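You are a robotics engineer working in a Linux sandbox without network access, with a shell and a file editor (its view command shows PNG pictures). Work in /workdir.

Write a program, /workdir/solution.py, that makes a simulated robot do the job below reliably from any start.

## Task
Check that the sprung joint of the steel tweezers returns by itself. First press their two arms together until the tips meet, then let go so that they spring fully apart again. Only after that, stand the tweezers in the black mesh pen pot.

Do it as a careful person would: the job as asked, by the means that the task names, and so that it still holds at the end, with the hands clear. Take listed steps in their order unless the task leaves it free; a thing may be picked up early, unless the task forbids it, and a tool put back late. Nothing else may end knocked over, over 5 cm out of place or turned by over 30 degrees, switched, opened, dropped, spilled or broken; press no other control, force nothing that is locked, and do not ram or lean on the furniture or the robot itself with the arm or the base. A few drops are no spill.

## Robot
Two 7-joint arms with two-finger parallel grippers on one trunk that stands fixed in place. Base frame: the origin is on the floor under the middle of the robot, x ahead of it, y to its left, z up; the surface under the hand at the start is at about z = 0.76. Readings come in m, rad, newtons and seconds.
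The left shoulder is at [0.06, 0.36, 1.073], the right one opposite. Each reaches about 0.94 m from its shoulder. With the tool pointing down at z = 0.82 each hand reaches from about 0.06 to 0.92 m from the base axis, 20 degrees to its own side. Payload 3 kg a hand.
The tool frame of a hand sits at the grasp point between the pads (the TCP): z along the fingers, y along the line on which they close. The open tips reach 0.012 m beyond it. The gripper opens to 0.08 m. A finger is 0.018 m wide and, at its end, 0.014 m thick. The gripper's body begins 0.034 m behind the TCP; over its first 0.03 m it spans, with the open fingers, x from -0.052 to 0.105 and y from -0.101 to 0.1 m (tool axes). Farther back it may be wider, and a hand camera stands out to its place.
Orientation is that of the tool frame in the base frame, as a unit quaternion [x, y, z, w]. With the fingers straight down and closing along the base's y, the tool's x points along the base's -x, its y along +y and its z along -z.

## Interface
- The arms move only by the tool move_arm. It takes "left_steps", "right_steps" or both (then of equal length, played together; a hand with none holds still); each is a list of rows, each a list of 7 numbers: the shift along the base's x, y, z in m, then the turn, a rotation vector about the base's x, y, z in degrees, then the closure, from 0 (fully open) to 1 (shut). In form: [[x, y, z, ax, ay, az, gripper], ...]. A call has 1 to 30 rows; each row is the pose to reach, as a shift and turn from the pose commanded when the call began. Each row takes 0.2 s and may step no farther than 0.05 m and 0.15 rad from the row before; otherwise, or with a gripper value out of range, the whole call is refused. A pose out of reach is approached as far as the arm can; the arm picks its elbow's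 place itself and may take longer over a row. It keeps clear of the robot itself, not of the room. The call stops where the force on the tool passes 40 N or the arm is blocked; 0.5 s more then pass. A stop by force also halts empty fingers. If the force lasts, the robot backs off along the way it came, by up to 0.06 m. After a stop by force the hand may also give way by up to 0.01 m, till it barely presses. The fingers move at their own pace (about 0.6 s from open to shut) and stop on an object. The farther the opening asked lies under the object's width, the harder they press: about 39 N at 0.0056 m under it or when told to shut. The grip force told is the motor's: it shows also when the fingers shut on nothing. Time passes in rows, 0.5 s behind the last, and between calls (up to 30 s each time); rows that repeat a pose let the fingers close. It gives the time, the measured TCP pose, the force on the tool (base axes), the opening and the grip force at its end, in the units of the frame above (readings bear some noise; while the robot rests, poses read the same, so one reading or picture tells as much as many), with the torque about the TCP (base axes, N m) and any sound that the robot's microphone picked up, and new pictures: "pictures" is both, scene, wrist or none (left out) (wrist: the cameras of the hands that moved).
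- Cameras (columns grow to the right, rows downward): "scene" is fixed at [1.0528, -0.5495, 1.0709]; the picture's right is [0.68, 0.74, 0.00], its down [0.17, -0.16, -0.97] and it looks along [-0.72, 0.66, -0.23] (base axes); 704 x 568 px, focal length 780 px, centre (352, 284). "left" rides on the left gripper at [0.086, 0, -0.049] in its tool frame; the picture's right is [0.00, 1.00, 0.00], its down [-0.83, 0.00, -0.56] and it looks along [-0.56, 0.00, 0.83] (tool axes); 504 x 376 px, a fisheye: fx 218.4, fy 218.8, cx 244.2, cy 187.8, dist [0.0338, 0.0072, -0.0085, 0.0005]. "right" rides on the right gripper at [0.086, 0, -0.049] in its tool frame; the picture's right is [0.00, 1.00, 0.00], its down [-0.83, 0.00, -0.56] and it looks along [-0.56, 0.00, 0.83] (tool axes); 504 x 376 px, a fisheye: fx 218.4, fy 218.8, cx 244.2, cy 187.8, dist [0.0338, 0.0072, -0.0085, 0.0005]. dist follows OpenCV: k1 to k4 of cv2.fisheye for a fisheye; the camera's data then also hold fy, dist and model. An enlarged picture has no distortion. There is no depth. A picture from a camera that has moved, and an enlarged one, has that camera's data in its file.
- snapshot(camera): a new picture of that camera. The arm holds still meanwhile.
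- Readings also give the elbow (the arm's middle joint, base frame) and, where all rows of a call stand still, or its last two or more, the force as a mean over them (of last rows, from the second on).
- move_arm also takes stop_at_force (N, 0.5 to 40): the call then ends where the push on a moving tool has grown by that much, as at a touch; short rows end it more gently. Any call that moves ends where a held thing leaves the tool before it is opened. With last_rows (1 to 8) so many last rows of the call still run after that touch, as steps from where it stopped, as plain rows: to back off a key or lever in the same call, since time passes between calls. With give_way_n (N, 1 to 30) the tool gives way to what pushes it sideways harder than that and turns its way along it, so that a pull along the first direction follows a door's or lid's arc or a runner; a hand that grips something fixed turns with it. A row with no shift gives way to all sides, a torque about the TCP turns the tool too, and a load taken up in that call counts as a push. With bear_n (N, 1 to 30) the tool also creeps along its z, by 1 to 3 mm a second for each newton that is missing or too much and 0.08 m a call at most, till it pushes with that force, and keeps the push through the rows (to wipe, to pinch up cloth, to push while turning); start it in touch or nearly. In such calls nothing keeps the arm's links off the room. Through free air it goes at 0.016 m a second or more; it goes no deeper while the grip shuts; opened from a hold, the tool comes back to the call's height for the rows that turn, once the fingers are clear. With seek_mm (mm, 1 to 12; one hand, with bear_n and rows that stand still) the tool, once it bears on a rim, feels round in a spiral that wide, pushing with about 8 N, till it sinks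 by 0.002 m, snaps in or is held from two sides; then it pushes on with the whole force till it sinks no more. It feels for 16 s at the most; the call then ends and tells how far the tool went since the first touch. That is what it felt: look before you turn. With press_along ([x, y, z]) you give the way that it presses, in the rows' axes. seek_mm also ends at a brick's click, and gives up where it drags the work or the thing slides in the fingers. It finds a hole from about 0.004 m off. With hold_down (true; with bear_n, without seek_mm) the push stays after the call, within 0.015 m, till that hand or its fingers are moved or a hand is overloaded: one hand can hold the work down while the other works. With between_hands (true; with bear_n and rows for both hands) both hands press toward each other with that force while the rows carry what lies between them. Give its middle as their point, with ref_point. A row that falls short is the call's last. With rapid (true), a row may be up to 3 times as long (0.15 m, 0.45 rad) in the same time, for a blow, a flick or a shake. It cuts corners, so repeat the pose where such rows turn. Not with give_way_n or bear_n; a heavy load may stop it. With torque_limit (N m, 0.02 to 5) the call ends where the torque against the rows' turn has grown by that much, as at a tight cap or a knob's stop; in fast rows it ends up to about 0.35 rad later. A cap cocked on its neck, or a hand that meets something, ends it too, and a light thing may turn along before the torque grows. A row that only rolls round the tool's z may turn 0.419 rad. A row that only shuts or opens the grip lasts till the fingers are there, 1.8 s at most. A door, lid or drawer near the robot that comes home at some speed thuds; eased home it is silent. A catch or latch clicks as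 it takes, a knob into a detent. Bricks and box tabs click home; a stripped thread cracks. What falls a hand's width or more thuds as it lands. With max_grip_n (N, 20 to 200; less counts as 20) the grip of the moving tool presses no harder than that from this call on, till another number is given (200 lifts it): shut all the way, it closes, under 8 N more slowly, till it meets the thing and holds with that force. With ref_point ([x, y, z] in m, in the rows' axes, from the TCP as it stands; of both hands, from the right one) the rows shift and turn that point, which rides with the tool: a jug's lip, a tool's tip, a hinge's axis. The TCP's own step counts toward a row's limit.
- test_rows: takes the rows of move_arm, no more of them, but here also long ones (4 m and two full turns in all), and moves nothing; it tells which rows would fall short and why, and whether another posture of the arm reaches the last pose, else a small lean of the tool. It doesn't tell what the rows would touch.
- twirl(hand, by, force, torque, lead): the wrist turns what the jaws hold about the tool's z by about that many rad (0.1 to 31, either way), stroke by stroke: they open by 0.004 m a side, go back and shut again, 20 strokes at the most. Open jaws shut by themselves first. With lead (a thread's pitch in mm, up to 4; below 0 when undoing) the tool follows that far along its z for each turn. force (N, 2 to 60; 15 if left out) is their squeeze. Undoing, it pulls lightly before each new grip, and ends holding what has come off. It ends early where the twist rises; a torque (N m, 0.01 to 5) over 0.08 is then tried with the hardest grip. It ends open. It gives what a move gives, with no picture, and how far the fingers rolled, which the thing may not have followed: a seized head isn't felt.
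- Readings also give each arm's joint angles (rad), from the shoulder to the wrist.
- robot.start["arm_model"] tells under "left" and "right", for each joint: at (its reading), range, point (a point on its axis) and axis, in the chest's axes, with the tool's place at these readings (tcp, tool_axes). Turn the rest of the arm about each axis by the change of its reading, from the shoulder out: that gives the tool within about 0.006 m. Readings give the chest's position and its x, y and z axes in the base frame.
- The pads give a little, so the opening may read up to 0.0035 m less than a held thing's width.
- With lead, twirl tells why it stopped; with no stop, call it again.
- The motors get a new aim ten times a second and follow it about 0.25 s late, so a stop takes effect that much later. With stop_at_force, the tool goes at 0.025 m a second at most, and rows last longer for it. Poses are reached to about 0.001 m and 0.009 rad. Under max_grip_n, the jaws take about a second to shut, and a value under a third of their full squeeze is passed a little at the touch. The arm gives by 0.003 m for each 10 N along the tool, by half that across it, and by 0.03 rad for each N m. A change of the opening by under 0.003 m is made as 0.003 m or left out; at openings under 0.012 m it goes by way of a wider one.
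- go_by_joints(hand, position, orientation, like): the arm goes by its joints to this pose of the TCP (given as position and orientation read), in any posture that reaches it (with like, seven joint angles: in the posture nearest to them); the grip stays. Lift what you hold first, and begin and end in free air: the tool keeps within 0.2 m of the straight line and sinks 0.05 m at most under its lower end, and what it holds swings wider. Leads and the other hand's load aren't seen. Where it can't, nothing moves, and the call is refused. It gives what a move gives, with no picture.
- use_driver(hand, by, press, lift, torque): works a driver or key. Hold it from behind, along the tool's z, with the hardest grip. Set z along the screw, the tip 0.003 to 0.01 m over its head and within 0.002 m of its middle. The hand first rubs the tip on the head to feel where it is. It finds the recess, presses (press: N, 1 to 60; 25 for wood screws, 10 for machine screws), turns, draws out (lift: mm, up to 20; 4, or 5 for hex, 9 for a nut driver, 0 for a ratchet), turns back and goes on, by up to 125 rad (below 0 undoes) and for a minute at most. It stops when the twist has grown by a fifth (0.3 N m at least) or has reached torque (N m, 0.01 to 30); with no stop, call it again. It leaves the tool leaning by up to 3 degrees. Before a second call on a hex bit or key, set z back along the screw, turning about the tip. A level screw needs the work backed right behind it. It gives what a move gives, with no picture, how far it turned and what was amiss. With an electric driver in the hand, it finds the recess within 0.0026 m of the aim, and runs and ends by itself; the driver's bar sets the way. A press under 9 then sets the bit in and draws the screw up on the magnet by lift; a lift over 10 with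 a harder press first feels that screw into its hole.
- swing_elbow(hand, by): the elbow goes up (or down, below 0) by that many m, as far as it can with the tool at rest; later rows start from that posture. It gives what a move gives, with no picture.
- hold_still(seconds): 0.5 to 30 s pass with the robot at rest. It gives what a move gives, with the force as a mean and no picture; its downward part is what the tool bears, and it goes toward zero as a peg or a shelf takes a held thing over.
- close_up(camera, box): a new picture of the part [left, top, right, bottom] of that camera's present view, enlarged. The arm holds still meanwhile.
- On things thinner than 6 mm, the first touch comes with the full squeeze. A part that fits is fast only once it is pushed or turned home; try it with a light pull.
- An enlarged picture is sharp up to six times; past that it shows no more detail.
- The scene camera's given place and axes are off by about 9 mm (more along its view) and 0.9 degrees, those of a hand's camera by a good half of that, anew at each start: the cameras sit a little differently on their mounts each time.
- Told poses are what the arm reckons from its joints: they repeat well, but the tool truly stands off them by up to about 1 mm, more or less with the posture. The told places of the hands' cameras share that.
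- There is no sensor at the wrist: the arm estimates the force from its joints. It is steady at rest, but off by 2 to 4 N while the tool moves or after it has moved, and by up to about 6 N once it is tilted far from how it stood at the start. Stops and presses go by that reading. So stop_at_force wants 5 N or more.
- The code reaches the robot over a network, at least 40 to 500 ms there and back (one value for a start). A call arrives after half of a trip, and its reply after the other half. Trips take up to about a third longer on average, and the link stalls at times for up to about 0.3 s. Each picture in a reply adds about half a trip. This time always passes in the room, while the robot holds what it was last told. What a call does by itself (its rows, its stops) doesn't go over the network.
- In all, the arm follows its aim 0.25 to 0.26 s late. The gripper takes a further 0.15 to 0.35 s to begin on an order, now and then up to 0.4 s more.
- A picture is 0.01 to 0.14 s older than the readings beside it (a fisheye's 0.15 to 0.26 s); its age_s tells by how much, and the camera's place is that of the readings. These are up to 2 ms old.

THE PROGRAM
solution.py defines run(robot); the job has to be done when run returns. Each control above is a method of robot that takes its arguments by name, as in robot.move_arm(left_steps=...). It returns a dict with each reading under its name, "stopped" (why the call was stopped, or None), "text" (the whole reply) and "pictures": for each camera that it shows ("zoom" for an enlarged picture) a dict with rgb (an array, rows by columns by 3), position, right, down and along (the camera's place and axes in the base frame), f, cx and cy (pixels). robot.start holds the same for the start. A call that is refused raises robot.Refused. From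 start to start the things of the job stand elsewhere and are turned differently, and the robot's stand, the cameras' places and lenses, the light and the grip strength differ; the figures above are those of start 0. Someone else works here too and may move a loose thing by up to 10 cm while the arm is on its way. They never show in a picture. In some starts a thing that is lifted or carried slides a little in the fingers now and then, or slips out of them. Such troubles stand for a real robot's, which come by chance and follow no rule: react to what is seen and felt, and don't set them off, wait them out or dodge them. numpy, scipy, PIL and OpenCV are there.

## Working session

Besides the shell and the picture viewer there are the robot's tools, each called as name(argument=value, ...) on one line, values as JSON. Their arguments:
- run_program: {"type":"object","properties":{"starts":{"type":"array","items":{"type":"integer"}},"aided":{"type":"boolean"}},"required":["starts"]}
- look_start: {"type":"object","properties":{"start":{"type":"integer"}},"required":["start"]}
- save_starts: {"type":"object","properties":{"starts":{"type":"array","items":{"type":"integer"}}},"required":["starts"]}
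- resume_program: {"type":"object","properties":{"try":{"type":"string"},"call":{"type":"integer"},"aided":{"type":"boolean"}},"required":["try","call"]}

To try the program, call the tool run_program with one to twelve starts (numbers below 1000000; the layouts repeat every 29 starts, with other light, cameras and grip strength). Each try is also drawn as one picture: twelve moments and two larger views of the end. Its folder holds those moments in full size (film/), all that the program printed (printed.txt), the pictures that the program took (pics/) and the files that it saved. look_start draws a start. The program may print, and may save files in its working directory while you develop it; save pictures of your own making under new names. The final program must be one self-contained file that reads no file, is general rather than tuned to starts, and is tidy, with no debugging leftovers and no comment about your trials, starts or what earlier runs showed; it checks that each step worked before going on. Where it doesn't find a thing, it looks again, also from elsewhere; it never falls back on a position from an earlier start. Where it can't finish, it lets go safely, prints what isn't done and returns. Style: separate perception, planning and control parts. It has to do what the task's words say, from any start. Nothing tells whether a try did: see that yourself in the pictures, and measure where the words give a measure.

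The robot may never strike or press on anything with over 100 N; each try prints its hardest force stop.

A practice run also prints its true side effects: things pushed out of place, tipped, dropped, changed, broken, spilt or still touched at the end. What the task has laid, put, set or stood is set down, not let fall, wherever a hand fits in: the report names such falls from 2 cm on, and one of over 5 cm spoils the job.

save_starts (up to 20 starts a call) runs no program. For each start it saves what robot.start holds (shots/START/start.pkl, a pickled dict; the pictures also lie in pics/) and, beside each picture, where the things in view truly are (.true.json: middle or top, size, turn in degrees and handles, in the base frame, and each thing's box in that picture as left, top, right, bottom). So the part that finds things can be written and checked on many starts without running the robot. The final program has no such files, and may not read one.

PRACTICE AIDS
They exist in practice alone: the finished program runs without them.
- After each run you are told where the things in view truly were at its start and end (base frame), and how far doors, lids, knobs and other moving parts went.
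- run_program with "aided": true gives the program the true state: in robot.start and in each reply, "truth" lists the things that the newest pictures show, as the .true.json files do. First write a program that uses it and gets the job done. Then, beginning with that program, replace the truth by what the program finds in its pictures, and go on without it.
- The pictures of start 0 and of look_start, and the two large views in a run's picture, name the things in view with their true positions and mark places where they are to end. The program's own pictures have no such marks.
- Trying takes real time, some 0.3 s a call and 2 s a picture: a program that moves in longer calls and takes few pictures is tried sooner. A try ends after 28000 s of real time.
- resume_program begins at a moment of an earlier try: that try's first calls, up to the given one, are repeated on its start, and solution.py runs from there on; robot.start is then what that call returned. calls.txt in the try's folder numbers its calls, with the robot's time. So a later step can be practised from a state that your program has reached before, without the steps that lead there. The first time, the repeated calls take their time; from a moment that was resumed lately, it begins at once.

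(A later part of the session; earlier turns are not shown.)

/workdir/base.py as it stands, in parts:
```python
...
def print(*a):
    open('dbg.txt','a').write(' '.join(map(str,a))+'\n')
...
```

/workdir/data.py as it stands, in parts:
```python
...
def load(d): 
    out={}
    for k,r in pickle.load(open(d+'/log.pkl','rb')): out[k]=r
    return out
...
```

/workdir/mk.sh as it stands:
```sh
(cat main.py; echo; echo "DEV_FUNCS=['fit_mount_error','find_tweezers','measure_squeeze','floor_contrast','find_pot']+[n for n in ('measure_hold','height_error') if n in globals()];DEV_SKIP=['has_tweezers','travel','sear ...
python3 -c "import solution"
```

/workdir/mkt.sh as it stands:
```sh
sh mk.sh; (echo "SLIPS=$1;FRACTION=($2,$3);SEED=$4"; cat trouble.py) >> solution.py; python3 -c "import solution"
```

```bash
cd /workdir; python3 - <<'E'
import json,glob
o=[]
for s in range(29):
    for f in glob.glob(f'shots/{s}/**/*scene*.true.json',recursive=True)[:1]:
        j=json.load(open(f));j=j if isinstance(j,list) else j.get('things',j)
        t=json.dumps(j)
        import re
        p=[x for x in j if isinstance(x,dict) and x.get('name')=='pen pot']
        c=p and (p[0].get('centre') or p[0].get('top'))
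        o.append('%d:%s'%(s,c and c[:2]))
print(' '.join(o))
E
sh mkt.sh 3 0.35 0.85 7
```

```text
0:[0.399, 0.235] 1:[0.326, 0.056] 2:[0.383, 0.157] 3:[0.443, 0.044] 4:[0.334, 0.21] 5:[0.475, 0.075] 6:[0.572, 0.258] 7:[0.422, 0.309] 8:[0.358, 0.336] 9:[0.5, 0.059] 10:[0.397, 0.043] 11:[0.314, 0.034] 12:[0.384, 0.284] 13:[0.481, 0.179] 14:[0.318, -0.005] 15:[0.34, 0.153] 16:[0.287, 0.081] 17:[0.276, 0.044] 18:[0.412, 0.257] 19:[0.419, 0.072] 20:[0.364, 0.007] 21:[0.415, 0.066] 22:[0.226, 0.138] 23:[0.379, 0.075] 24:[0.318, 0.035] 25:[0.352, 0.069] 26:[0.298, -0.077] 27:[0.502, 0.275] 28:[0.529, 0.224]
```

run_program(starts=[6,22,26,28,8], aided=true)

```text
start 6: the program ran to its end; ended at 456 s after 429 calls; force stops 0; side effects: pen pot tipped; pen pot was pushed out of place; picture: runs/014_start6/film.png
truly, at the start (base frame, m): tweezers arm middle [0.641, -0.066, 0.767], turned to -0.0 degrees (shut 0.0, open 4.0); tweezers middle [0.634, -0.056, 0.767], turned 0.0 degrees; pen pot top [0.572, 0.258, 0.764], turned 48.0 degrees; pen pot middle [0.572, 0.258, 0.809], turned 48.0 degrees; plywood disc middle [0.6, -0.25, 0.763], turned -50.0 degrees; hard rubber glue board middle [0.64, -0.06, 0.761], turned -88.0 degrees; plywood disc middle [0.73, -0.25, 0.763], turned -90.0 degrees; plastic grass tuft middle [0.727, 0.083, 0.769], turned -102.0 degrees; bulb tester switch middle [0.844, -0.24, 0.785], turned to -11.0 degrees (shut -11.0, open 11.0)
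truly, at the end (base frame, m): tweezers arm middle [0.63, 0.185, 0.764], turned to -0.0 degrees (shut 0.0, open 4.0); tweezers middle [0.619, 0.187, 0.764], turned -63.0 degrees; pen pot top [0.743, 0.44, 0.8], turned 124.0 degrees; wood chip middle [0.722, 0.276, 0.761], turned -90.0 degrees; pen pot middle [0.781, 0.465, 0.8], turned 124.0 degrees; wide craft stick middle [0.664, 0.613, 0.761], turned -23.0 degrees
truly, parts that move: tweezers arm turns from 0 (shut) to 4 (open) degrees: -0 at the start, -0 to 4.1 on the way, -0 at the end; bulb tester switch turns from -11 (shut) to 11 (open) degrees: -11 at the start, -11 to -11 on the way, -11 at the end; glue stick in the gun slides from 0 (shut) to 45 (open) mm: -0 at the start, -0 to -0 on the way, -0 at the end; glue gun trigger turns from 0 (shut) to 20 (open) degrees: -0 at the start, -0 to -0 on the way, -0 at the end; glue gun switch slides from 0 (shut) to 6 (open) mm: -0 at the start, -0 to -0 on the way, -0 at the end; socket box switch turns from -11 (shut) to 11 (open) degrees: 11 at the start, 11 to 11 on the way, 11 at the end
Not done: stand the tweezers in the pot (the pen pot cannot be found).

start 22: the program ran to its end; ended at 91 s after 66 calls; force stops 0; side effects: none; picture: runs/014_start22/film.png
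truly, at the start (base frame, m): tweezers arm middle [0.591, -0.066, 0.767], turned to -0.0 degrees (shut 0.0, open 4.0); tweezers middle [0.584, -0.056, 0.767], turned 0.0 degrees; pen pot top [0.226, 0.138, 0.764], turned 103.0 degrees; plywood disc middle [0.55, -0.25, 0.763], turned -50.0 degrees; plastic grass tuft middle [0.677, 0.083, 0.769], turned -102.0 degrees; plywood disc middle [0.68, -0.25, 0.763], turned -90.0 degrees; hard rubber glue board middle [0.59, -0.06, 0.761], turned -88.0 degrees; glue gun trigger middle [0.806, 0.129, 0.776], turned to -0.0 degrees (shut 0.0, open 20.0); glue gun middle [0.796, 0.12, 0.776], turned -90.0 degrees; glue gun cord middle [0.829, 0.128, 0.774]; glue stick in the gun middle [0.824, 0.055, 0.774], slid to -0.0 (shut 0.0, open 0.045); pen pot middle [0.226, 0.138, 0.809], turned 103.0 degrees; bulb tester switch middle [0.794, -0.24, 0.785], turned to -11.0 degrees (shut -11.0, open 11.0)
truly, at the end (base frame, m): tweezers arm middle [0.287, 0.099, 0.764], turned to -0.0 degrees (shut 0.0, open 4.0); tweezers middle [0.285, 0.087, 0.764], turned 134.0 degrees; pen pot top [0.226, 0.138, 0.764], turned 103.0 degrees; pen pot middle [0.226, 0.138, 0.809], turned 103.0 degrees; wide craft stick middle [0.614, 0.613, 0.761], turned -23.0 degrees
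truly, parts that move: tweezers arm turns from 0 (shut) to 4 (open) degrees: -0 at the start, -0 to 4.1 on the way, -0 at the end; glue gun trigger turns from 0 (shut) to 20 (open) degrees: -0 at the start, -0 to -0 on the way, -0 at the end; glue stick in the gun slides from 0 (shut) to 45 (open) mm: -0 at the start, -0 to -0 on the way, -0 at the end; bulb tester switch turns from -11 (shut) to 11 (open) degrees: -11 at the start, -11 to -11 on the way, -11 at the end; socket box switch turns from -11 (shut) to 11 (open) degrees: 11 at the start, 11 to 11 on the way, 11 at the end; glue gun switch slides from 0 (shut) to 6 (open) mm: -0 at the start, -0 to -0 on the way, -0 at the end
Done: the tips met and sprang apart, and the tweezers stand in the pot.

start 26: the program ran to its end; ended at 335 s after 229 calls; force stops 1, the hardest at 40 N; side effects: none; picture: runs/014_start26/film.png
truly, at the start (base frame, m): tweezers arm middle [0.591, -0.166, 0.767], turned to -0.0 degrees (shut 0.0, open 4.0); tweezers middle [0.584, -0.156, 0.767], turned 0.0 degrees; pen pot top [0.298, -0.077, 0.764], turned 66.0 degrees; plywood disc middle [0.55, -0.35, 0.763], turned -50.0 degrees; plywood disc middle [0.68, -0.35, 0.763], turned -90.0 degrees; plastic grass tuft middle [0.677, -0.017, 0.769], turned -102.0 degrees; hard rubber glue board middle [0.59, -0.16, 0.761], turned -88.0 degrees; pen pot middle [0.298, -0.077, 0.809], turned 66.0 degrees; bulb tester switch middle [0.795, -0.34, 0.785], turned to -11.0 degrees (shut -11.0, open 11.0); glue gun trigger middle [0.806, 0.029, 0.776], turned to -0.0 degrees (shut 0.0, open 20.0); glue gun middle [0.796, 0.02, 0.776], turned -90.0 degrees; glue gun cord middle [0.829, 0.029, 0.774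]; glue stick in the gun middle [0.824, -0.045, 0.774], slid to -0.0 (shut 0.0, open 0.045)
truly, at the end (base frame, m): tweezers arm middle [0.295, -0.069, 0.823], turned to -0.0 degrees (shut 0.0, open 4.0); tweezers middle [0.29, -0.078, 0.817], turned 31.0 degrees; pen pot top [0.298, -0.077, 0.764], turned 66.0 degrees; pen pot middle [0.298, -0.077, 0.809], turned 66.0 degrees; hard rubber glue board middle [0.59, -0.16, 0.761], turned -88.0 degrees
truly, parts that move: tweezers arm turns from 0 (shut) to 4 (open) degrees: -0 at the start, -0 to 4.1 on the way, -0 at the end; bulb tester switch turns from -11 (shut) to 11 (open) degrees: -11 at the start, -11 to -11 on the way, -11 at the end; glue gun trigger turns from 0 (shut) to 20 (open) degrees: -0 at the start, -0 to -0 on the way, -0 at the end; glue stick in the gun slides from 0 (shut) to 45 (open) mm: -0 at the start, -0 to -0 on the way, -0 at the end; glue gun switch slides from 0 (shut) to 6 (open) mm: -0 at the start, -0 to -0 on the way, -0 at the end
Done: the tips met and sprang apart, and the tweezers stand in the pot.

start 28: the program ran to its end; ended at 133 s after 100 calls; force stops 0; side effects: none; picture: runs/014_start28/film.png
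truly, at the start (base frame, m): tweezers arm middle [0.591, -0.066, 0.767], turned to -0.0 degrees (shut 0.0, open 4.0); tweezers middle [0.584, -0.056, 0.767], turned 0.0 degrees; pen pot top [0.529, 0.224, 0.764], turned 146.0 degrees; plywood disc middle [0.55, -0.25, 0.763], turned -50.0 degrees; pen pot middle [0.529, 0.224, 0.809], turned 146.0 degrees; plywood disc middle [0.68, -0.25, 0.763], turned -90.0 degrees; hard rubber glue board middle [0.59, -0.06, 0.761], turned -88.0 degrees; plastic grass tuft middle [0.677, 0.083, 0.769], turned -102.0 degrees; glue gun switch middle [0.765, 0.108, 0.788], slid to -0.0 (shut 0.0, open 0.006); bulb tester switch middle [0.794, -0.24, 0.785], turned to -11.0 degrees (shut -11.0, open 11.0); glue gun trigger middle [0.806, 0.129, 0.776], turned to -0.0 degrees (shut 0.0, open 20.0); glue gun middle [0.796, 0.12, 0.776], turned -90.0 degrees; glue gun cord middle [0.829, 0.128, 0.774]; glue stick in the gun middle [0.824, 0.055, 0.774], slid to -0.0 (shut 0.0, open 0.045); wide craft stick middle [0.614, 0.613, 0.761], turned -23.0 degrees
truly, at the end (base frame, m): tweezers arm middle [0.515, 0.219, 0.813], turned to -0.0 degrees (shut 0.0, open 4.0); tweezers middle [0.513, 0.225, 0.824], turned -101.0 degrees; pen pot top [0.529, 0.224, 0.764], turned 146.0 degrees; pen pot middle [0.529, 0.224, 0.809], turned 146.0 degrees; wood chip middle [0.628, 0.292, 0.761], turned -90.0 degrees; wood chip middle [0.672, 0.276, 0.761], turned -90.0 degrees; wood chip middle [0.686, 0.277, 0.761], turned -90.0 degrees; plastic grass tuft middle [0.677, 0.083, 0.769], turned -102.0 degrees; glue gun switch middle [0.765, 0.108, 0.788], slid to -0.0 (shut 0.0, open 0.006); glue gun trigger middle [0.806, 0.129, 0.776],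 turned to -0.0 degrees (shut 0.0, open 20.0); hard rubber glue board middle [0.59, -0.06, 0.761], turned -88.0 degrees; glue gun middle [0.796, 0.12, 0.776], turned -90.0 degrees; glue gun cord middle [0.829, 0.128, 0.774]; glue stick in the gun middle [0.824, 0.055, 0.774], slid to -0.0 (shut 0.0, open 0.045); wide craft stick middle [0.614, 0.613, 0.761], turned -23.0 degrees
truly, parts that move: tweezers arm turns from 0 (shut) to 4 (open) degrees: -0 at the start, -0 to 4.1 on the way, -0 at the end; glue gun switch slides from 0 (shut) to 6 (open) mm: -0 at the start, -0 to -0 on the way, -0 at the end; bulb tester switch turns from -11 (shut) to 11 (open) degrees: -11 at the start, -11 to -11 on the way, -11 at the end; glue gun trigger turns from 0 (shut) to 20 (open) degrees: -0 at the start, -0 to -0 on the way, -0 at the end; glue stick in the gun slides from 0 (shut) to 45 (open) mm: -0 at the start, -0 to -0 on the way, -0 at the end; socket box switch turns from -11 (shut) to 11 (open) degrees: 11 at the start, 11 to 11 on the way, 11 at the end
Done: the tips met and sprang apart, and the tweezers stand in the pot.

start 8: the program ran to its end; ended at 390 s after 275 calls; force stops 0; side effects: none; picture: runs/014_start8/film.png
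truly, at the start (base frame, m): tweezers arm middle [0.641, -0.116, 0.767], turned to -0.0 degrees (shut 0.0, open 4.0); tweezers middle [0.634, -0.106, 0.767], turned 0.0 degrees; pen pot top [0.358, 0.336, 0.764], turned -12.0 degrees; pen pot middle [0.358, 0.336, 0.809], turned -12.0 degrees; plastic grass tuft middle [0.727, 0.033, 0.769], turned -102.0 degrees; plywood disc middle [0.6, -0.3, 0.763], turned -50.0 degrees; glue gun switch middle [0.815, 0.058, 0.788], slid to -0.0 (shut 0.0, open 0.006); hard rubber glue board middle [0.64, -0.11, 0.761], turned -88.0 degrees; glue gun trigger middle [0.856, 0.079, 0.776], turned to -0.0 degrees (shut 0.0, open 20.0); plywood disc middle [0.73, -0.3, 0.763], turned -90.0 degrees; glue gun middle [0.846, 0.07, 0.776], turned -90.0 degrees; glue gun cord middle [0.879, 0.078, 0.774]; wide craft stick middle [0.664, 0.563, 0.761], turned -23.0 degrees
truly, at the end (base frame, m): tweezers arm middle [0.342, 0.357, 0.83], turned to -0.0 degrees (shut 0.0, open 4.0); tweezers middle [0.347, 0.347, 0.825], turned 118.0 degrees; pen pot top [0.354, 0.334, 0.764], turned -7.0 degrees; pen pot middle [0.354, 0.334, 0.809], turned -7.0 degrees; wide craft stick middle [0.664, 0.563, 0.761], turned -23.0 degrees
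truly, parts that move: tweezers arm turns from 0 (shut) to 4 (open) degrees: -0 at the start, -0 to 4.1 on the way, -0 at the end; glue gun switch slides from 0 (shut) to 6 (open) mm: -0 at the start, -0 to -0 on the way, -0 at the end; glue gun trigger turns from 0 (shut) to 20 (open) degrees: -0 at the start, -0 to -0 on the way, -0 at the end; bulb tester switch turns from -11 (shut) to 11 (open) degrees: -11 at the start, -11 to -11 on the way, -11 at the end; glue stick in the gun slides from 0 (shut) to 45 (open) mm: -0 at the start, -0 to -0 on the way, -0 at the end
Done: the tips met and sprang apart, and the tweezers stand in the pot.
```

```bash
cd /workdir && cat main.py
```

```text
"""Test the spring of the steel tweezers, then stand them in the black mesh pen pot.

The right hand does the job by its own camera; the left hand keeps out of its way.
Lengths are in m and angles in rad, in the base frame unless said otherwise.
"""
from contextlib import suppress
from copy import copy
from dataclasses import dataclass, replace
from itertools import combinations, product

import cv2
import numpy as np
from scipy.optimize import least_squares
from scipy.spatial.transform import Rotation

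# ---------------------------------------------------------------------------------------------
# Geometry
# ---------------------------------------------------------------------------------------------

UP = np.array([0.0, 0.0, 1.0])
TABLE_Z = 0.76
LENGTH = 0.124
LYING_Z = TABLE_Z + 0.0055
FULL_SPREAD = np.radians(4.0)
POT_RADIUS = 0.04
POT_FLOOR_Z = TABLE_Z + 0.004
RIM_Z = TABLE_Z + 0.096


def heading(angle):
    return np.array([np.cos(angle), np.sin(angle), 0.0])


def turn_about(axis, angle):
    return Rotation.from_rotvec(axis * angle).as_matrix()


def nearest_turn(angle, near):
    """The angle plus those whole turns that bring it nearest to another."""
    return near + (angle - near + np.pi) % (2 * np.pi) - np.pi


def at_height(point, z):
    return np.array([point[0], point[1], z])


def circle(count):
    return np.array([heading(angle) for angle in np.arange(count) * 2 * np.pi / count])


def plane_grid(centre, half_size, step, z):
    ticks = np.arange(-half_size, half_size + step / 2, step)
    x, y = np.meshgrid(centre[0] + ticks, centre[1] + ticks)
    return np.dstack([x, y, np.full_like(x, z)])


@dataclass(frozen=True)
class Pose:
    """A pose of the tool. Its camera side faces the azimuth, the fingers tilt from straight
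    down toward that side, and the whole rolls about that level direction."""

    position: np.ndarray
    azimuth: float
    tilt: float = 0.0
    roll: float = 0.0

    @classmethod
    def read(cls, position, quaternion, near_azimuth):
        upright = Rotation.from_quat(quaternion) * Rotation.from_rotvec([np.pi, 0, 0])
        azimuth, roll, pitch = upright.as_euler("ZXY")
        return cls(np.array(position, float), nearest_turn(azimuth, near_azimuth), -pitch, roll)

    @property
    def angles(self):
        return np.array([self.azimuth, self.tilt, self.roll])

    @property
    def axes(self):
        return Rotation.from_euler("ZXY", [self.azimuth, self.roll, -self.tilt]).as_matrix() * [1, -1, -1]

    def to_base(self, points):
        return self.position + points @ self.axes.T

    def to_tool(self, points):
        return (points - self.position) @ self.axes

    def shifted(self, shift):
        return replace(self, position=self.position + shift)

    def at_height(self, z):
        return replace(self, position=at_height(self.position, z))

    def placing(self, tool_point, target):
        """The same orientation, with a point of the tool frame on the target."""
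        return self.shifted(target - self.to_base(tool_point))


# ---------------------------------------------------------------------------------------------
# Perception: the camera
# ---------------------------------------------------------------------------------------------

class View:
    """A picture and the place it was taken from."""

    def __init__(self, picture):
        self.picture = picture
        self.origin = np.asarray(picture["position"])
        self.axes = np.column_stack([picture[name] for name in ("right", "down", "along")])

    @property
    def rgb(self):
        return np.asarray(self.picture["rgb"], np.float32)

    def project(self, points):
        lens = self.picture
        x, y, z = np.moveaxis((points - self.origin) @ self.axes, -1, 0)
        if lens.get("model") == "fisheye":
            radius = np.hypot(x, y) + 1e-12
            angle = np.arctan2(radius, z)
            scale = angle * np.polyval([*lens["dist"][::-1], 1.0], angle ** 2) / radius
            scale = np.where(angle < 1.1, scale, 1e4)
        else:
            scale = 1.0 / np.maximum(z, 1e-4)
        return np.stack([lens["cx"] + lens["f"] * scale * x,
                         lens["cy"] + lens.get("fy", lens["f"]) * scale * y], -1)

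    def sample(self, image, points):
        """What a grey image of this view shows at an array of points; NaN outside the picture."""
        pixels = np.clip(self.project(points) - 0.5, -9, 9999).astype(np.float32)
        return cv2.remap(image, pixels, None, cv2.INTER_LINEAR, borderValue=np.nan)

    def sample_clear(self, image, points):
        """As sample, but also NaN where the camera's own carrier may be in the way."""
        return np.where(self.hides(points), np.float32(np.nan), self.sample(image, points))

    def hides(self, points):
        return False


class HandView(View):
    """A picture of a hand camera, with the pose of the tool and the error of the camera's mount."""

    def __init__(self, picture, tool, mount_error):
        super().__init__(picture)
        self.tool = tool
        self.origin = self.origin + tool.axes @ mount_error[:3]
        self.axes = Rotation.from_rotvec(tool.axes @ mount_error[3:]).as_matrix() @ self.axes

    def carried_to(self, tool):
        """The same picture, as if the hand had stood elsewhere with all that it shows."""
        view = copy(self)
        view.tool, view.origin = tool, tool.to_base(self.tool.to_tool(self.origin))
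        view.axes = tool.axes @ self.tool.axes.T @ self.axes
        return view

    def hides(self, points):
        """Whether the rays to these points pass the fingertips or behind them."""
        eye = self.tool.to_tool(self.origin)
        rays = self.tool.to_tool(points) - eye
        return rays[..., 0] * (0.016 - eye[2]) < (0.014 - eye[0]) * rays[..., 2]


def table_texture(view, grid):
    """The table's fine pattern on a grid, at an even contrast, and where on the grid it is seen."""
    grey = view.sample_clear(np.log(view.rgb.mean(2) + 10), grid)
    seen = cv2.erode(np.uint8(np.isfinite(grey)), np.ones((25, 25)))
    grey = np.nan_to_num(grey)
    detail = cv2.GaussianBlur(grey, (0, 0), 1.2) - cv2.GaussianBlur(grey, (0, 0), 6)
    return detail / (np.sqrt(cv2.GaussianBlur(detail ** 2, (0, 0), 8)) + 0.01), seen


def matched_rays(a, b):
    """The rays of two views, each in its camera's axes, toward the same spots of the table."""
    step, search = 0.001, 35
    grid = plane_grid((a.origin + b.origin) / 2, 0.25, step, TABLE_Z)
    (first, seen_a), (second, seen_b) = table_texture(a, grid), table_texture(b, grid)
    spots = cv2.goodFeaturesToTrack(first, 300, 0.02, 9, mask=seen_a & seen_b, blockSize=9)
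    if spots is None:
        return np.zeros((2, 0, 3))
    # The whole pictures are aligned first, so that a repeating pattern cannot lead the spots astray.
    coarse_a, coarse_b = (cv2.GaussianBlur(image, (0, 0), 2) for image in (first * seen_a, second * seen_b))
    overlap = cv2.matchTemplate(np.pad(coarse_b, search), coarse_a, cv2.TM_CCORR)
    shift = np.float32(cv2.minMaxLoc(overlap)[3]) - search
    first, second = (np.uint8(np.clip(128 + 40 * image, 0, 255)) for image in (first, second))
    flow = dict(winSize=(25, 25), maxLevel=1, flags=cv2.OPTFLOW_USE_INITIAL_FLOW)
    there, found, error = cv2.calcOpticalFlowPyrLK(first, second, spots, spots + shift, **flow)
    back = cv2.calcOpticalFlowPyrLK(second, first, there, there - shift, **flow)[0]
    good = (found[:, 0] > 0) & (error[:, 0] < 16) & (np.linalg.norm(back - spots, axis=2)[:, 0] < 0.5)
    return [(grid[0, 0] + step * np.pad(pixels[good, 0], ((0, 0), (0, 1))) - view.origin) @ view.axes
            for view, pixels in ((a, spots), (b, there))]


def fit_mount_error(views):
    """The shift and turn of the camera on its mount with which the views agree best on the table."""
    pairs = [(a, b, *matched_rays(a, b)) for a, b in combinations(views, 2)]

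    def on_table(view, rays, x):
        view = HandView(view.picture, view.tool, x[:6])
        rays = rays @ view.axes.T
        slopes = rays[:, :2] / rays[:, 2:]
        return view.origin[:2] + slopes * (TABLE_Z + x[6] - view.origin[2]), slopes

    def misfit(x):
        parts = [x / [0.005, 0.005, 0.005, 0.01, 0.01, 0.01, 0.002]]
        for a, b, rays_a, rays_b in pairs:
            (at_a, slopes_a), (at_b, slopes_b) = on_table(a, rays_a, x), on_table(b, rays_b, x)
            gap, parallax = at_a - at_b, slopes_a - slopes_b
            height = -(gap * parallax).sum(1) / ((parallax ** 2).sum(1) + 0.04)
            parts += [(gap + height[:, None] * parallax).ravel() / 0.0006, height / 0.003]
        return np.concatenate(parts)

    x = np.zeros(7)
    for loss in ("soft_l1", "cauchy"):
        x = least_squares(misfit, x, loss=loss, x_scale=0.005).x
    return x[:6]


def climb(score, start, steps, rounds=6):
    """Maximise a function that scores many rows of parameters at once, on ever finer grids."""
    best, steps = np.array(start, float), np.array(steps, float)
    offsets = np.array(list(product(*[(0, -1, 1, -2, 2) if step else (0,) for step in steps])))
    for _ in range(rounds):
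        tries = best + offsets * steps
        scores = score(tries)
        best, steps = tries[np.argmax(scores)], steps * 0.55
    return best, float(scores.max())


# ---------------------------------------------------------------------------------------------
# Perception: the tweezers
# ---------------------------------------------------------------------------------------------

LIES = FLAT, BENT_LEFT, BENT_RIGHT = 0, 1, -1


@dataclass(frozen=True)
class Tweezers:
    """Tweezers that lie flat, or on edge with their tips bent to one side."""

    heel: np.ndarray
    azimuth: float
    lie: int
    score: float = 0.0      # how much of the outline a picture bore out, up to 1
    squeeze: float = 0.0    # 0 when fully apart, about 1 when the tips meet

    def point(self, along):
        return self.heel + along * heading(self.azimuth)

    @property
    def centre(self):
        return self.point(LENGTH / 2)

    def turned(self, angle):
        azimuth = self.azimuth + angle
        return replace(self, heel=self.centre - LENGTH / 2 * heading(azimuth), azimuth=azimuth)

    def distance(self, other):
        return max(np.linalg.norm(self.point(s) - other.point(s)) for s in (0, LENGTH))


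@dataclass(frozen=True)
class Hold:
    """How tweezers sit in the hand, told by the pose that the hand would have if they lay on the table."""

    pose: Pose
    tweezers: Tweezers

    def point(self, along):
        """A point of the tweezers, in the tool frame."""
        return self.pose.to_tool(self.tweezers.point(along))

    def pivoted(self, angle):
        pinch = at_height(self.pose.position, LYING_Z)
        tilted = replace(self.pose, tilt=self.pose.tilt + angle)
        return replace(self, pose=tilted.placing(self.pose.to_tool(pinch), pinch))


def outline(lie, pitch_mm=2.5):
    """Cross-sections of the tweezers as seen from above.

    Gives their places (along from the heel, left, up), their half widths and their arm
    (1 left, -1 right, 0 both). The tables are in mm."""
    if lie == FLAT:
        s = np.arange(1, 123, pitch_mm)
        half = np.interp(s, [0, 25, 70, 108, 124], [3.7, 4.1, 4.1, 2, 0.5])
        rows = [[s, 0 * s, np.interp(s, [0, 25, 108], [1, 4, 6]), half, 0 * s]]
    else:
        rows = []
        for arm, bend, tip in ((1, 106.5, 122), (-1, 109, 123.5)):
            s = np.arange(1, tip, pitch_mm)
            left = np.interp(s, [0, 25, 70, bend, tip], [0.9 * arm, 4 * arm, 4.7 * arm, 5 * arm, 5 * arm + 5.1])
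            half = np.interp(s, [bend, tip], [0.8, 0.4])
            rows.append([s, lie * left, np.interp(s, [70, 124], [4, 0.5]), half, 0 * s + lie * arm])
    table = np.hstack(rows).T
    return table[:, :3] / 1000, table[:, 3] / 1000, table[:, 4]


def steel_image(view):
    """High where the picture is bright and colourless, as steel is."""
    rgb = view.rgb
    return rgb.min(2) / (rgb.max(2) + 20)


def stripe_evidence(view, image, centres, across, half):
    """How far a layer of the image stands out from both sides at each cross-section: -0.2 to 1."""
    inner = np.maximum(half - 0.001, 0)[:, None] * across
    outer = (half + 0.0012)[:, None] * across
    steps = [view.sample(image, centres + side * inner) - view.sample(image, centres + side * outer)
             for side in (1, -1)]
    contrast = np.nan_to_num(np.atleast_3d(np.minimum(*steps))).max(2)
    return np.tanh(np.maximum(contrast / 0.15, -0.2))


def fit_tweezers(view, image, guess, free=()):
    """Refine a guess by its outline; steel just beyond its two ends counts against it.

    Its place and azimuth are always fitted; "squeeze" and "nearer" (toward the camera) if named."""
    places, half, arm = outline(guess.lie)
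    beyond = np.array([[s, 0, 0.002] for s in (-0.002, -0.004, -0.006, 0.127, 0.129, 0.131)])
    weights = np.r_[np.full(len(half), 1 / len(half)), np.full(6, -0.015)]
    places, half, arm = np.r_[places, beyond], np.r_[half, [half[0]] * 3, [0.0005] * 3], np.r_[arm, np.zeros(6)]
    along, left = heading(guess.azimuth), heading(guess.azimuth + np.pi / 2)
    to_camera = (view.origin - guess.centre) / (view.origin - guess.centre)[2]
    s = places[:, 0] - LENGTH / 2

    def score(tries):
        slide, shift, turn, squeeze, nearer = tries.T[..., None, None]
        t = places[:, 1:2] - (arm * places[:, 0])[:, None] * squeeze * FULL_SPREAD / 2 + shift + turn * s[:, None]
        centres = guess.centre + (s[:, None] + slide) * along + t * left + places[:, 2:] * UP + nearer * to_camera
        return stripe_evidence(view, image, centres, left, half) @ weights

    steps = [0.003, 0.0008, 0.015, 0.25 * ("squeeze" in free), 0.004 * ("nearer" in free)]
    (slide, shift, turn, squeeze, nearer), best = climb(score, [0, 0, 0, guess.squeeze, 0], steps)
    centre, azimuth = guess.centre + slide * along + shift * left + nearer * to_camera, guess.azimuth + turn
    return Tweezers(centre - LENGTH / 2 * heading(azimuth), azimuth, guess.lie, best, squeeze)


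def tweezers_guesses(view, image, centre, half_size):
    """Rough places of lying tweezers: the best of each outline, slid over the table at each turn."""
    step, guesses = 0.001, []
    margin = int(LENGTH / 2 / step) + 1
    square = plane_grid(np.zeros(2), half_size + LENGTH / 2, step, 0.0)
    size = len(square) - 2 * margin
    outlines = {lie: outline(lie, 6) for lie in (FLAT, BENT_LEFT)}
    for turn in np.radians(np.arange(0, 180, 2.5)):
        grid = square @ turn_about(UP, turn).T + at_height(centre, LYING_Z)
        top = cv2.blur(np.nan_to_num(view.sample_clear(image, grid + 0.004 * UP), nan=1.0), (5, 1))
        stripes = {}
        for inner, outer in ((0, 2), (1, 4), (2, 5), (3, 6)):
            steps = [np.roll(top, side * inner, 0) - np.roll(top, side * outer, 0) for side in (1, -1)]
            stripes[inner + 1] = cv2.dilate(np.tanh(np.maximum(np.minimum(*steps), 0) / 0.1), np.ones((3, 1)))
< truncated lines 353-672 >
...)
        size = np.array(self.first_view.rgb.shape[1::-1])
        low = np.clip(pixels.min(0), 0.06 * size, 0.7 * size)
        high = np.clip(pixels.max(0), low + 0.2 * size, 0.94 * size)
        reply = self.robot.close_up(camera=self.side, box=[int(v) for v in (*low, *high)])
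        return HandView(reply["pictures"]["zoom"], self.pose, self.mount_error)


# ---------------------------------------------------------------------------------------------
# Control: the job
# ---------------------------------------------------------------------------------------------

ATTEMPTS = 5
TWEEZERS_SEEN = 0.62    # least scores that count as a sighting
TWEEZERS_HINTED = 0.4
SQUEEZE_SEEN = 0.5
HOLD_SEEN = 0.45
POT_SEEN = 0.4
POT_HINTED = 0.25
POT_STILL_THERE = 0.2
POT_FILLED = 3.3        # least contrast on its floor


class Unfinished(Exception):
    """The job cannot go on."""


class Job:
    def __init__(self, robot):
        self.arm, self.idle_arm = Arm(robot, "right"), Arm(robot, "left")
        self.tweezers = self.home = self.pot = self.hold = None

    # Getting about and finding things

    def travel(self, poses):
        """Go overhead to the first of the poses that is in reach; tells whether that worked."""
        for pose in poses:
            route = overhead_route(self.arm.pose, pose)
            if self.arm.reaches(route):
                return self.arm.move(*route)
        return False

    def rise(self, z=SAFE_Z):
        self.arm.move(self.arm.pose.at_height(max(self.arm.pose.position[2], z)), step=0.025)

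    def calibrate_camera(self):
        """Find how the camera sits on its mount, from three views of the table."""
        views = [self.arm.first_view]
        for azimuth, distance in ((np.pi, 0.3), (np.pi / 2, 0.23)):
            if not self.travel([looking_pose(WORK_SPOT, azimuth, GRASP_TILT, distance)]):
                raise Unfinished("the hand cannot get a view of the table")
            views.append(self.arm.look_closely(WORK_SPOT, 0.65 * distance))
        self.arm.mount_error = fit_mount_error(views)

    def correct_camera_height(self):
        """Refine the camera's height by the size at which it shows the tweezers from near by."""
        self.come_over(HOLDING)
        view = self.arm.look_closely(self.tweezers.centre, 0.09)
        for _ in range(2):
            error = np.clip(height_error(view, self.tweezers), -0.012, 0.012)
            self.arm.mount_error[:3] -= error * UP @ view.tool.axes
            view = HandView(view.picture, view.tool, self.arm.mount_error)
            self.tweezers = find_tweezers(view, self.tweezers.centre, 0.02)

    def search(self, name, find, likely, hinted, seen):
        """Look over the table spot by spot, and once more from right above at anything promising."""
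        for spot in search_spots(likely):
            for _ in range(2):
                if not self.travel(looking_poses(spot, 0.31)):
                    break
                found = find(spot)
                if found.score > seen:
                    return found
                if found.score < hinted:
                    break
                spot = at_height(found.centre, TABLE_Z)
        raise Unfinished(f"the {name} cannot be found")

    def search_pot(self):
        def find(spot):
            return find_pot(self.arm.look(), spot, 0.2)

        scene = View(self.arm.robot.snapshot(camera="scene")["pictures"]["scene"])
        likely = find_pot(scene, WORK_AREA.mean(0), 0.48).centre
        self.pot = self.search("pen pot", find, likely, POT_HINTED, POT_SEEN)

    def search_tweezers(self, likely):
        def find(spot):
            return find_tweezers(self.arm.look_closely(spot, 0.19), spot, 0.14)

        self.tweezers = self.search("tweezers", find, likely, TWEEZERS_HINTED, TWEEZERS_SEEN)

    def see_tweezers(self, half_size):
        """Look for the tweezers around their last known place; tells whether they were seen."""
        spot = self.tweezers.centre
        seen = find_tweezers(self.arm.look_closely(spot, half_size + 0.07), spot, half_size)
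        if seen.score > TWEEZERS_SEEN:
            self.tweezers = seen
        return seen.score > TWEEZERS_SEEN

    # Taking the tweezers and laying them down

    def has_tweezers(self):
        return self.arm.closure == SHUT and 0.003 < self.arm.width < 0.012

    def can_take(self, grasp):
        down = grasp.over(self.tweezers).at_height(TOUCH_Z)
        return clears_pot(down, self.pot) and self.arm.reaches(overhead_route(self.arm.pose, down))

    def touch_down(self, over):
        """Lower the hand by way of a pose until it feels the surface, and ease off."""
        stages = ((OVER_Z, 0.04, 10), (TOUCH_Z + 0.01, 0.003, 6), (TOUCH_Z - 0.005, 0.0012, 6))
        for z, step, force in stages:
            if not self.arm.move(over.at_height(z), step=step, stop_at_force=force):
                break
        self.arm.move(self.arm.pose.shifted(0.001 * UP))

    def lay_down(self, grasp):
        """Carry the held tweezers back to where they first lay, and let go of them there."""
        over = grasp.over(handy_place(self.home, self.pot))
        if self.travel([over.at_height(SAFE_Z)]):
            self.touch_down(over)
        self.arm.grip(ASTRIDE)

    def slide_pot(self, places):
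        """Take the pot by its rim and slide it to the first of the places that is in reach."""
        for place, grasp in product(places, rim_grasps(self.pot)):
            end = grasp.shifted(place - self.pot.centre)
            if self.arm.reaches(overhead_route(self.arm.pose, grasp) + [end]):
                break
        else:
            raise Unfinished("the pot cannot be slid aside or back")
        if self.travel([grasp.at_height(SAFE_Z)]) and self.arm.move(grasp, stop_at_force=8):
            self.arm.grip(SHUT, max_grip_n=20)
            self.arm.move(end, stop_at_force=10)
            self.arm.grip(ASTRIDE)
        self.rise()
        self.search_pot()

    def fetch(self):
        """Move tweezers that lie awkwardly to a handy place; a pot that is in the way goes aside meanwhile."""
        pot_place = self.pot.centre
        crowded = not any(map(self.can_take, MAKESHIFTS))
        if crowded and np.linalg.norm(self.tweezers.centre - pot_place) < 0.15:
            self.slide_pot(places_aside(self.pot, self.tweezers))
            self.search_tweezers(self.tweezers.centre)
        grasp = next(filter(self.can_take, MAKESHIFTS), None)
        if grasp and self.travel([grasp.over(self.tweezers).at_height(SAFE_Z)]):
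            self.touch_down(grasp.over(self.tweezers))
            self.arm.grip(SHUT, max_grip_n=200)
            if self.has_tweezers():
                self.lay_down(grasp)
            self.arm.grip(ASTRIDE)
        last_held = self.arm.pose.position
        if np.linalg.norm(self.pot.centre - pot_place) > 0.01:
            self.slide_pot([pot_place])
        if grasp is None:
            raise Unfinished("the tweezers lie where the hand cannot take them")
        self.search_tweezers(last_held)

    def come_over(self, grasp):
        """Bring the open fingers over the tweezers, and follow these if they have been moved."""
        self.arm.grip(ASTRIDE)
        for _ in range(2 * ATTEMPTS):
            expected, over = self.tweezers, grasp.over(self.tweezers)
            if not self.can_take(grasp):
                self.fetch()
                continue
            if np.linalg.norm(self.arm.pose.position - over.position) < 0.05:
                self.rise(OVER_Z)
            else:
                self.travel([over.at_height(SAFE_Z)])
                if not self.see_tweezers(0.12):
                    self.search_tweezers(expected.centre)
                    continue
                if self.tweezers.distance(expected) > 0.01:
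                    continue
                expected, over = self.tweezers, grasp.over(self.tweezers)
            if not (self.arm.move(over, stop_at_force=10) and self.see_tweezers(0.02)):
                self.rise()
            elif self.tweezers.distance(expected) < 0.005:
                return
        raise Unfinished("the hand cannot get over the tweezers")

    def read_squeeze(self):
        """The tweezers as they lie between the fingers, or None if they are not seen there."""
        seen = measure_squeeze(self.arm.look_closely(self.tweezers.centre, 0.07), self.tweezers)
        return seen if seen.score > SQUEEZE_SEEN else None

    def straddle(self, grasp):
        """Set the open fingers down on either side of the tweezers."""
        for _ in range(ATTEMPTS):
            self.come_over(grasp)
            self.touch_down(grasp.over(self.tweezers))
            seen = self.read_squeeze()
            if seen and np.linalg.norm((seen.point(grasp.along) - self.arm.pose.position)[:2]) < 0.005:
                self.tweezers = seen
                return
            self.rise()
        raise Unfinished("the fingers cannot get astride the tweezers")

    def pick_up(self):
        for _ in range(ATTEMPTS):
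            self.straddle(HOLDING)
            self.arm.grip(SHUT, max_grip_n=200)
            seen = self.read_squeeze() if self.has_tweezers() else None
            if seen:
                self.hold = Hold(self.arm.pose, seen)
                self.rise(SAFE_Z + 0.01)
                if self.has_tweezers():
                    return
        raise Unfinished("the tweezers do not stay in the fingers")

    # At the pot

    def plan_placing(self):
        for placing in placings(self.pot, self.hold):
            if self.arm.reaches([placing.look, placing.hover, placing.down]):
                return placing
        raise Unfinished("the pot is out of reach")

    def confirm_hold(self, view):
        """Tells whether the tweezers sit in the hand as expected, and notes how if they do not."""
        seen = measure_hold(view, self.hold)
        moved = np.linalg.norm(seen.point(LENGTH) - self.hold.point(LENGTH))
        if seen.tweezers.score > HOLD_SEEN and moved > 0.005:
            self.hold = seen
        return self.hold is not seen

    def confirm_pot(self, view):
        """Tells whether the pot stands about where expected, and finds it again if it does not."""
        near, anywhere = (find_pot(view, self.pot.centre, size) for size in (0.006, 0.13))
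        if near.score > max(POT_STILL_THERE, anywhere.score - 0.1):
            self.pot = near
        elif anywhere.score > POT_SEEN:
            self.pot = anywhere
        else:
            self.search_pot()
        return self.pot is near

    def aim_at_pot(self):
        """Carry the tips over the pot until a look bears out the pot's place and the hold."""
        for _ in range(2 * ATTEMPTS):
            arrived = self.arm.move(self.plan_placing().look)
            if not self.has_tweezers():
                break
            view = self.arm.look()
            if arrived and self.confirm_pot(view) and self.confirm_hold(view):
                return True
        return False

    def lower_into_pot(self):
        """Tells whether the held tweezers have come to the floor of the pot."""
        placing = self.plan_placing()
        if self.arm.move(placing.hover) and self.arm.move(placing.down.shifted(0.01 * UP), stop_at_force=8):
            self.arm.move(placing.down, step=0.002, stop_at_force=5)
        gap = self.arm.pose.to_base(self.hold.point(LENGTH))[2] - POT_FLOOR_Z
        return (self.has_tweezers() and gap < 0.013
                and find_pot(self.arm.look(), self.pot.centre, 0.008).score > POT_STILL_THERE)

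    def release_and_withdraw(self):
        self.arm.grip(LOOSE)
        pose = self.arm.pose
        self.arm.move(pose.shifted(0.02 * UP - 0.03 * pose.axes[:, 2]), step=0.01)

    def stands_in_pot(self):
        """Whether a view from above shows the pot upright with the tweezers in it."""
        azimuth = self.arm.pose.azimuth
        for back, aside in ((0.04, 0), (0.06, 0.02), (0.02, -0.02)):
            spot = self.pot.centre - back * heading(azimuth) + aside * heading(azimuth + np.pi / 2)
            self.travel([looking_pose(spot, azimuth, tilt, 0.32) for tilt in np.radians([15, 0, -15])])
            view = self.arm.look_closely(at_height(self.pot.centre, RIM_Z), 0.085)
            pot = find_pot(view, self.pot.centre, 0.03)
            if pot.score > POT_SEEN:
                self.pot = pot
                if floor_contrast(view, pot) > POT_FILLED:
                    return True
        return False

    # The steps of the job

    def prepare(self):
        """Clear the left hand away, calibrate the camera and find both things."""
        self.idle_arm.move(replace(self.idle_arm.pose, position=PARKED))
        self.calibrate_camera()
        self.search_pot()
        self.search_tweezers(WORK_SPOT)
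        self.home = self.tweezers
        self.correct_camera_height()

    def test_spring(self):
        """Press the arms together where the tweezers lie, let go, and see them spring apart."""
        for _ in range(ATTEMPTS):
            self.straddle(SQUEEZING)
            before = self.tweezers
            self.arm.grip(SHUT, max_grip_n=20)
            pressed = self.read_squeeze() if self.has_tweezers() else None
            self.arm.grip(ASTRIDE)
            after = self.read_squeeze()
            self.tweezers = after or before
            if pressed and after and pressed.squeeze > 0.8 and after.squeeze < max(before.squeeze, 0) + 0.12:
                return
        raise Unfinished("the tips were not seen to meet and to spring apart again")

    def stand_in_pot(self):
        for _ in range(ATTEMPTS):
            self.pick_up()
            if self.aim_at_pot() and self.lower_into_pot():
                self.release_and_withdraw()
            self.rise(SAFE_Z + 0.08)
            if self.has_tweezers():
                self.lay_down(HOLDING)
            last_held = self.arm.pose.position
            if np.linalg.norm((last_held - self.pot.centre)[:2]) < 0.15 and self.stands_in_pot():
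                return
            self.search_tweezers(last_held)
        raise Unfinished("the tweezers would not go into the pot")

    def let_go_safely(self):
        """Lay down what the hand still holds, and lift the hand clear."""
        if self.has_tweezers():
            self.lay_down(HOLDING)
        self.rise()


def run(robot):
    job = Job(robot)
    steps = [("find the tweezers and the pot", job.prepare),
             ("test the spring of the tweezers", job.test_spring),
             ("stand the tweezers in the pot", job.stand_in_pot)]
    for index, (_, step) in enumerate(steps):
        try:
            step()
        except (Unfinished, robot.Refused) as reason:
            with suppress(robot.Refused):
                job.let_go_safely()
            print(f"Not done: {'; '.join(name for name, _ in steps[index:])} ({reason}).")
            return
    print("Done: the tips met and sprang apart, and the tweezers stand in the pot.")
```

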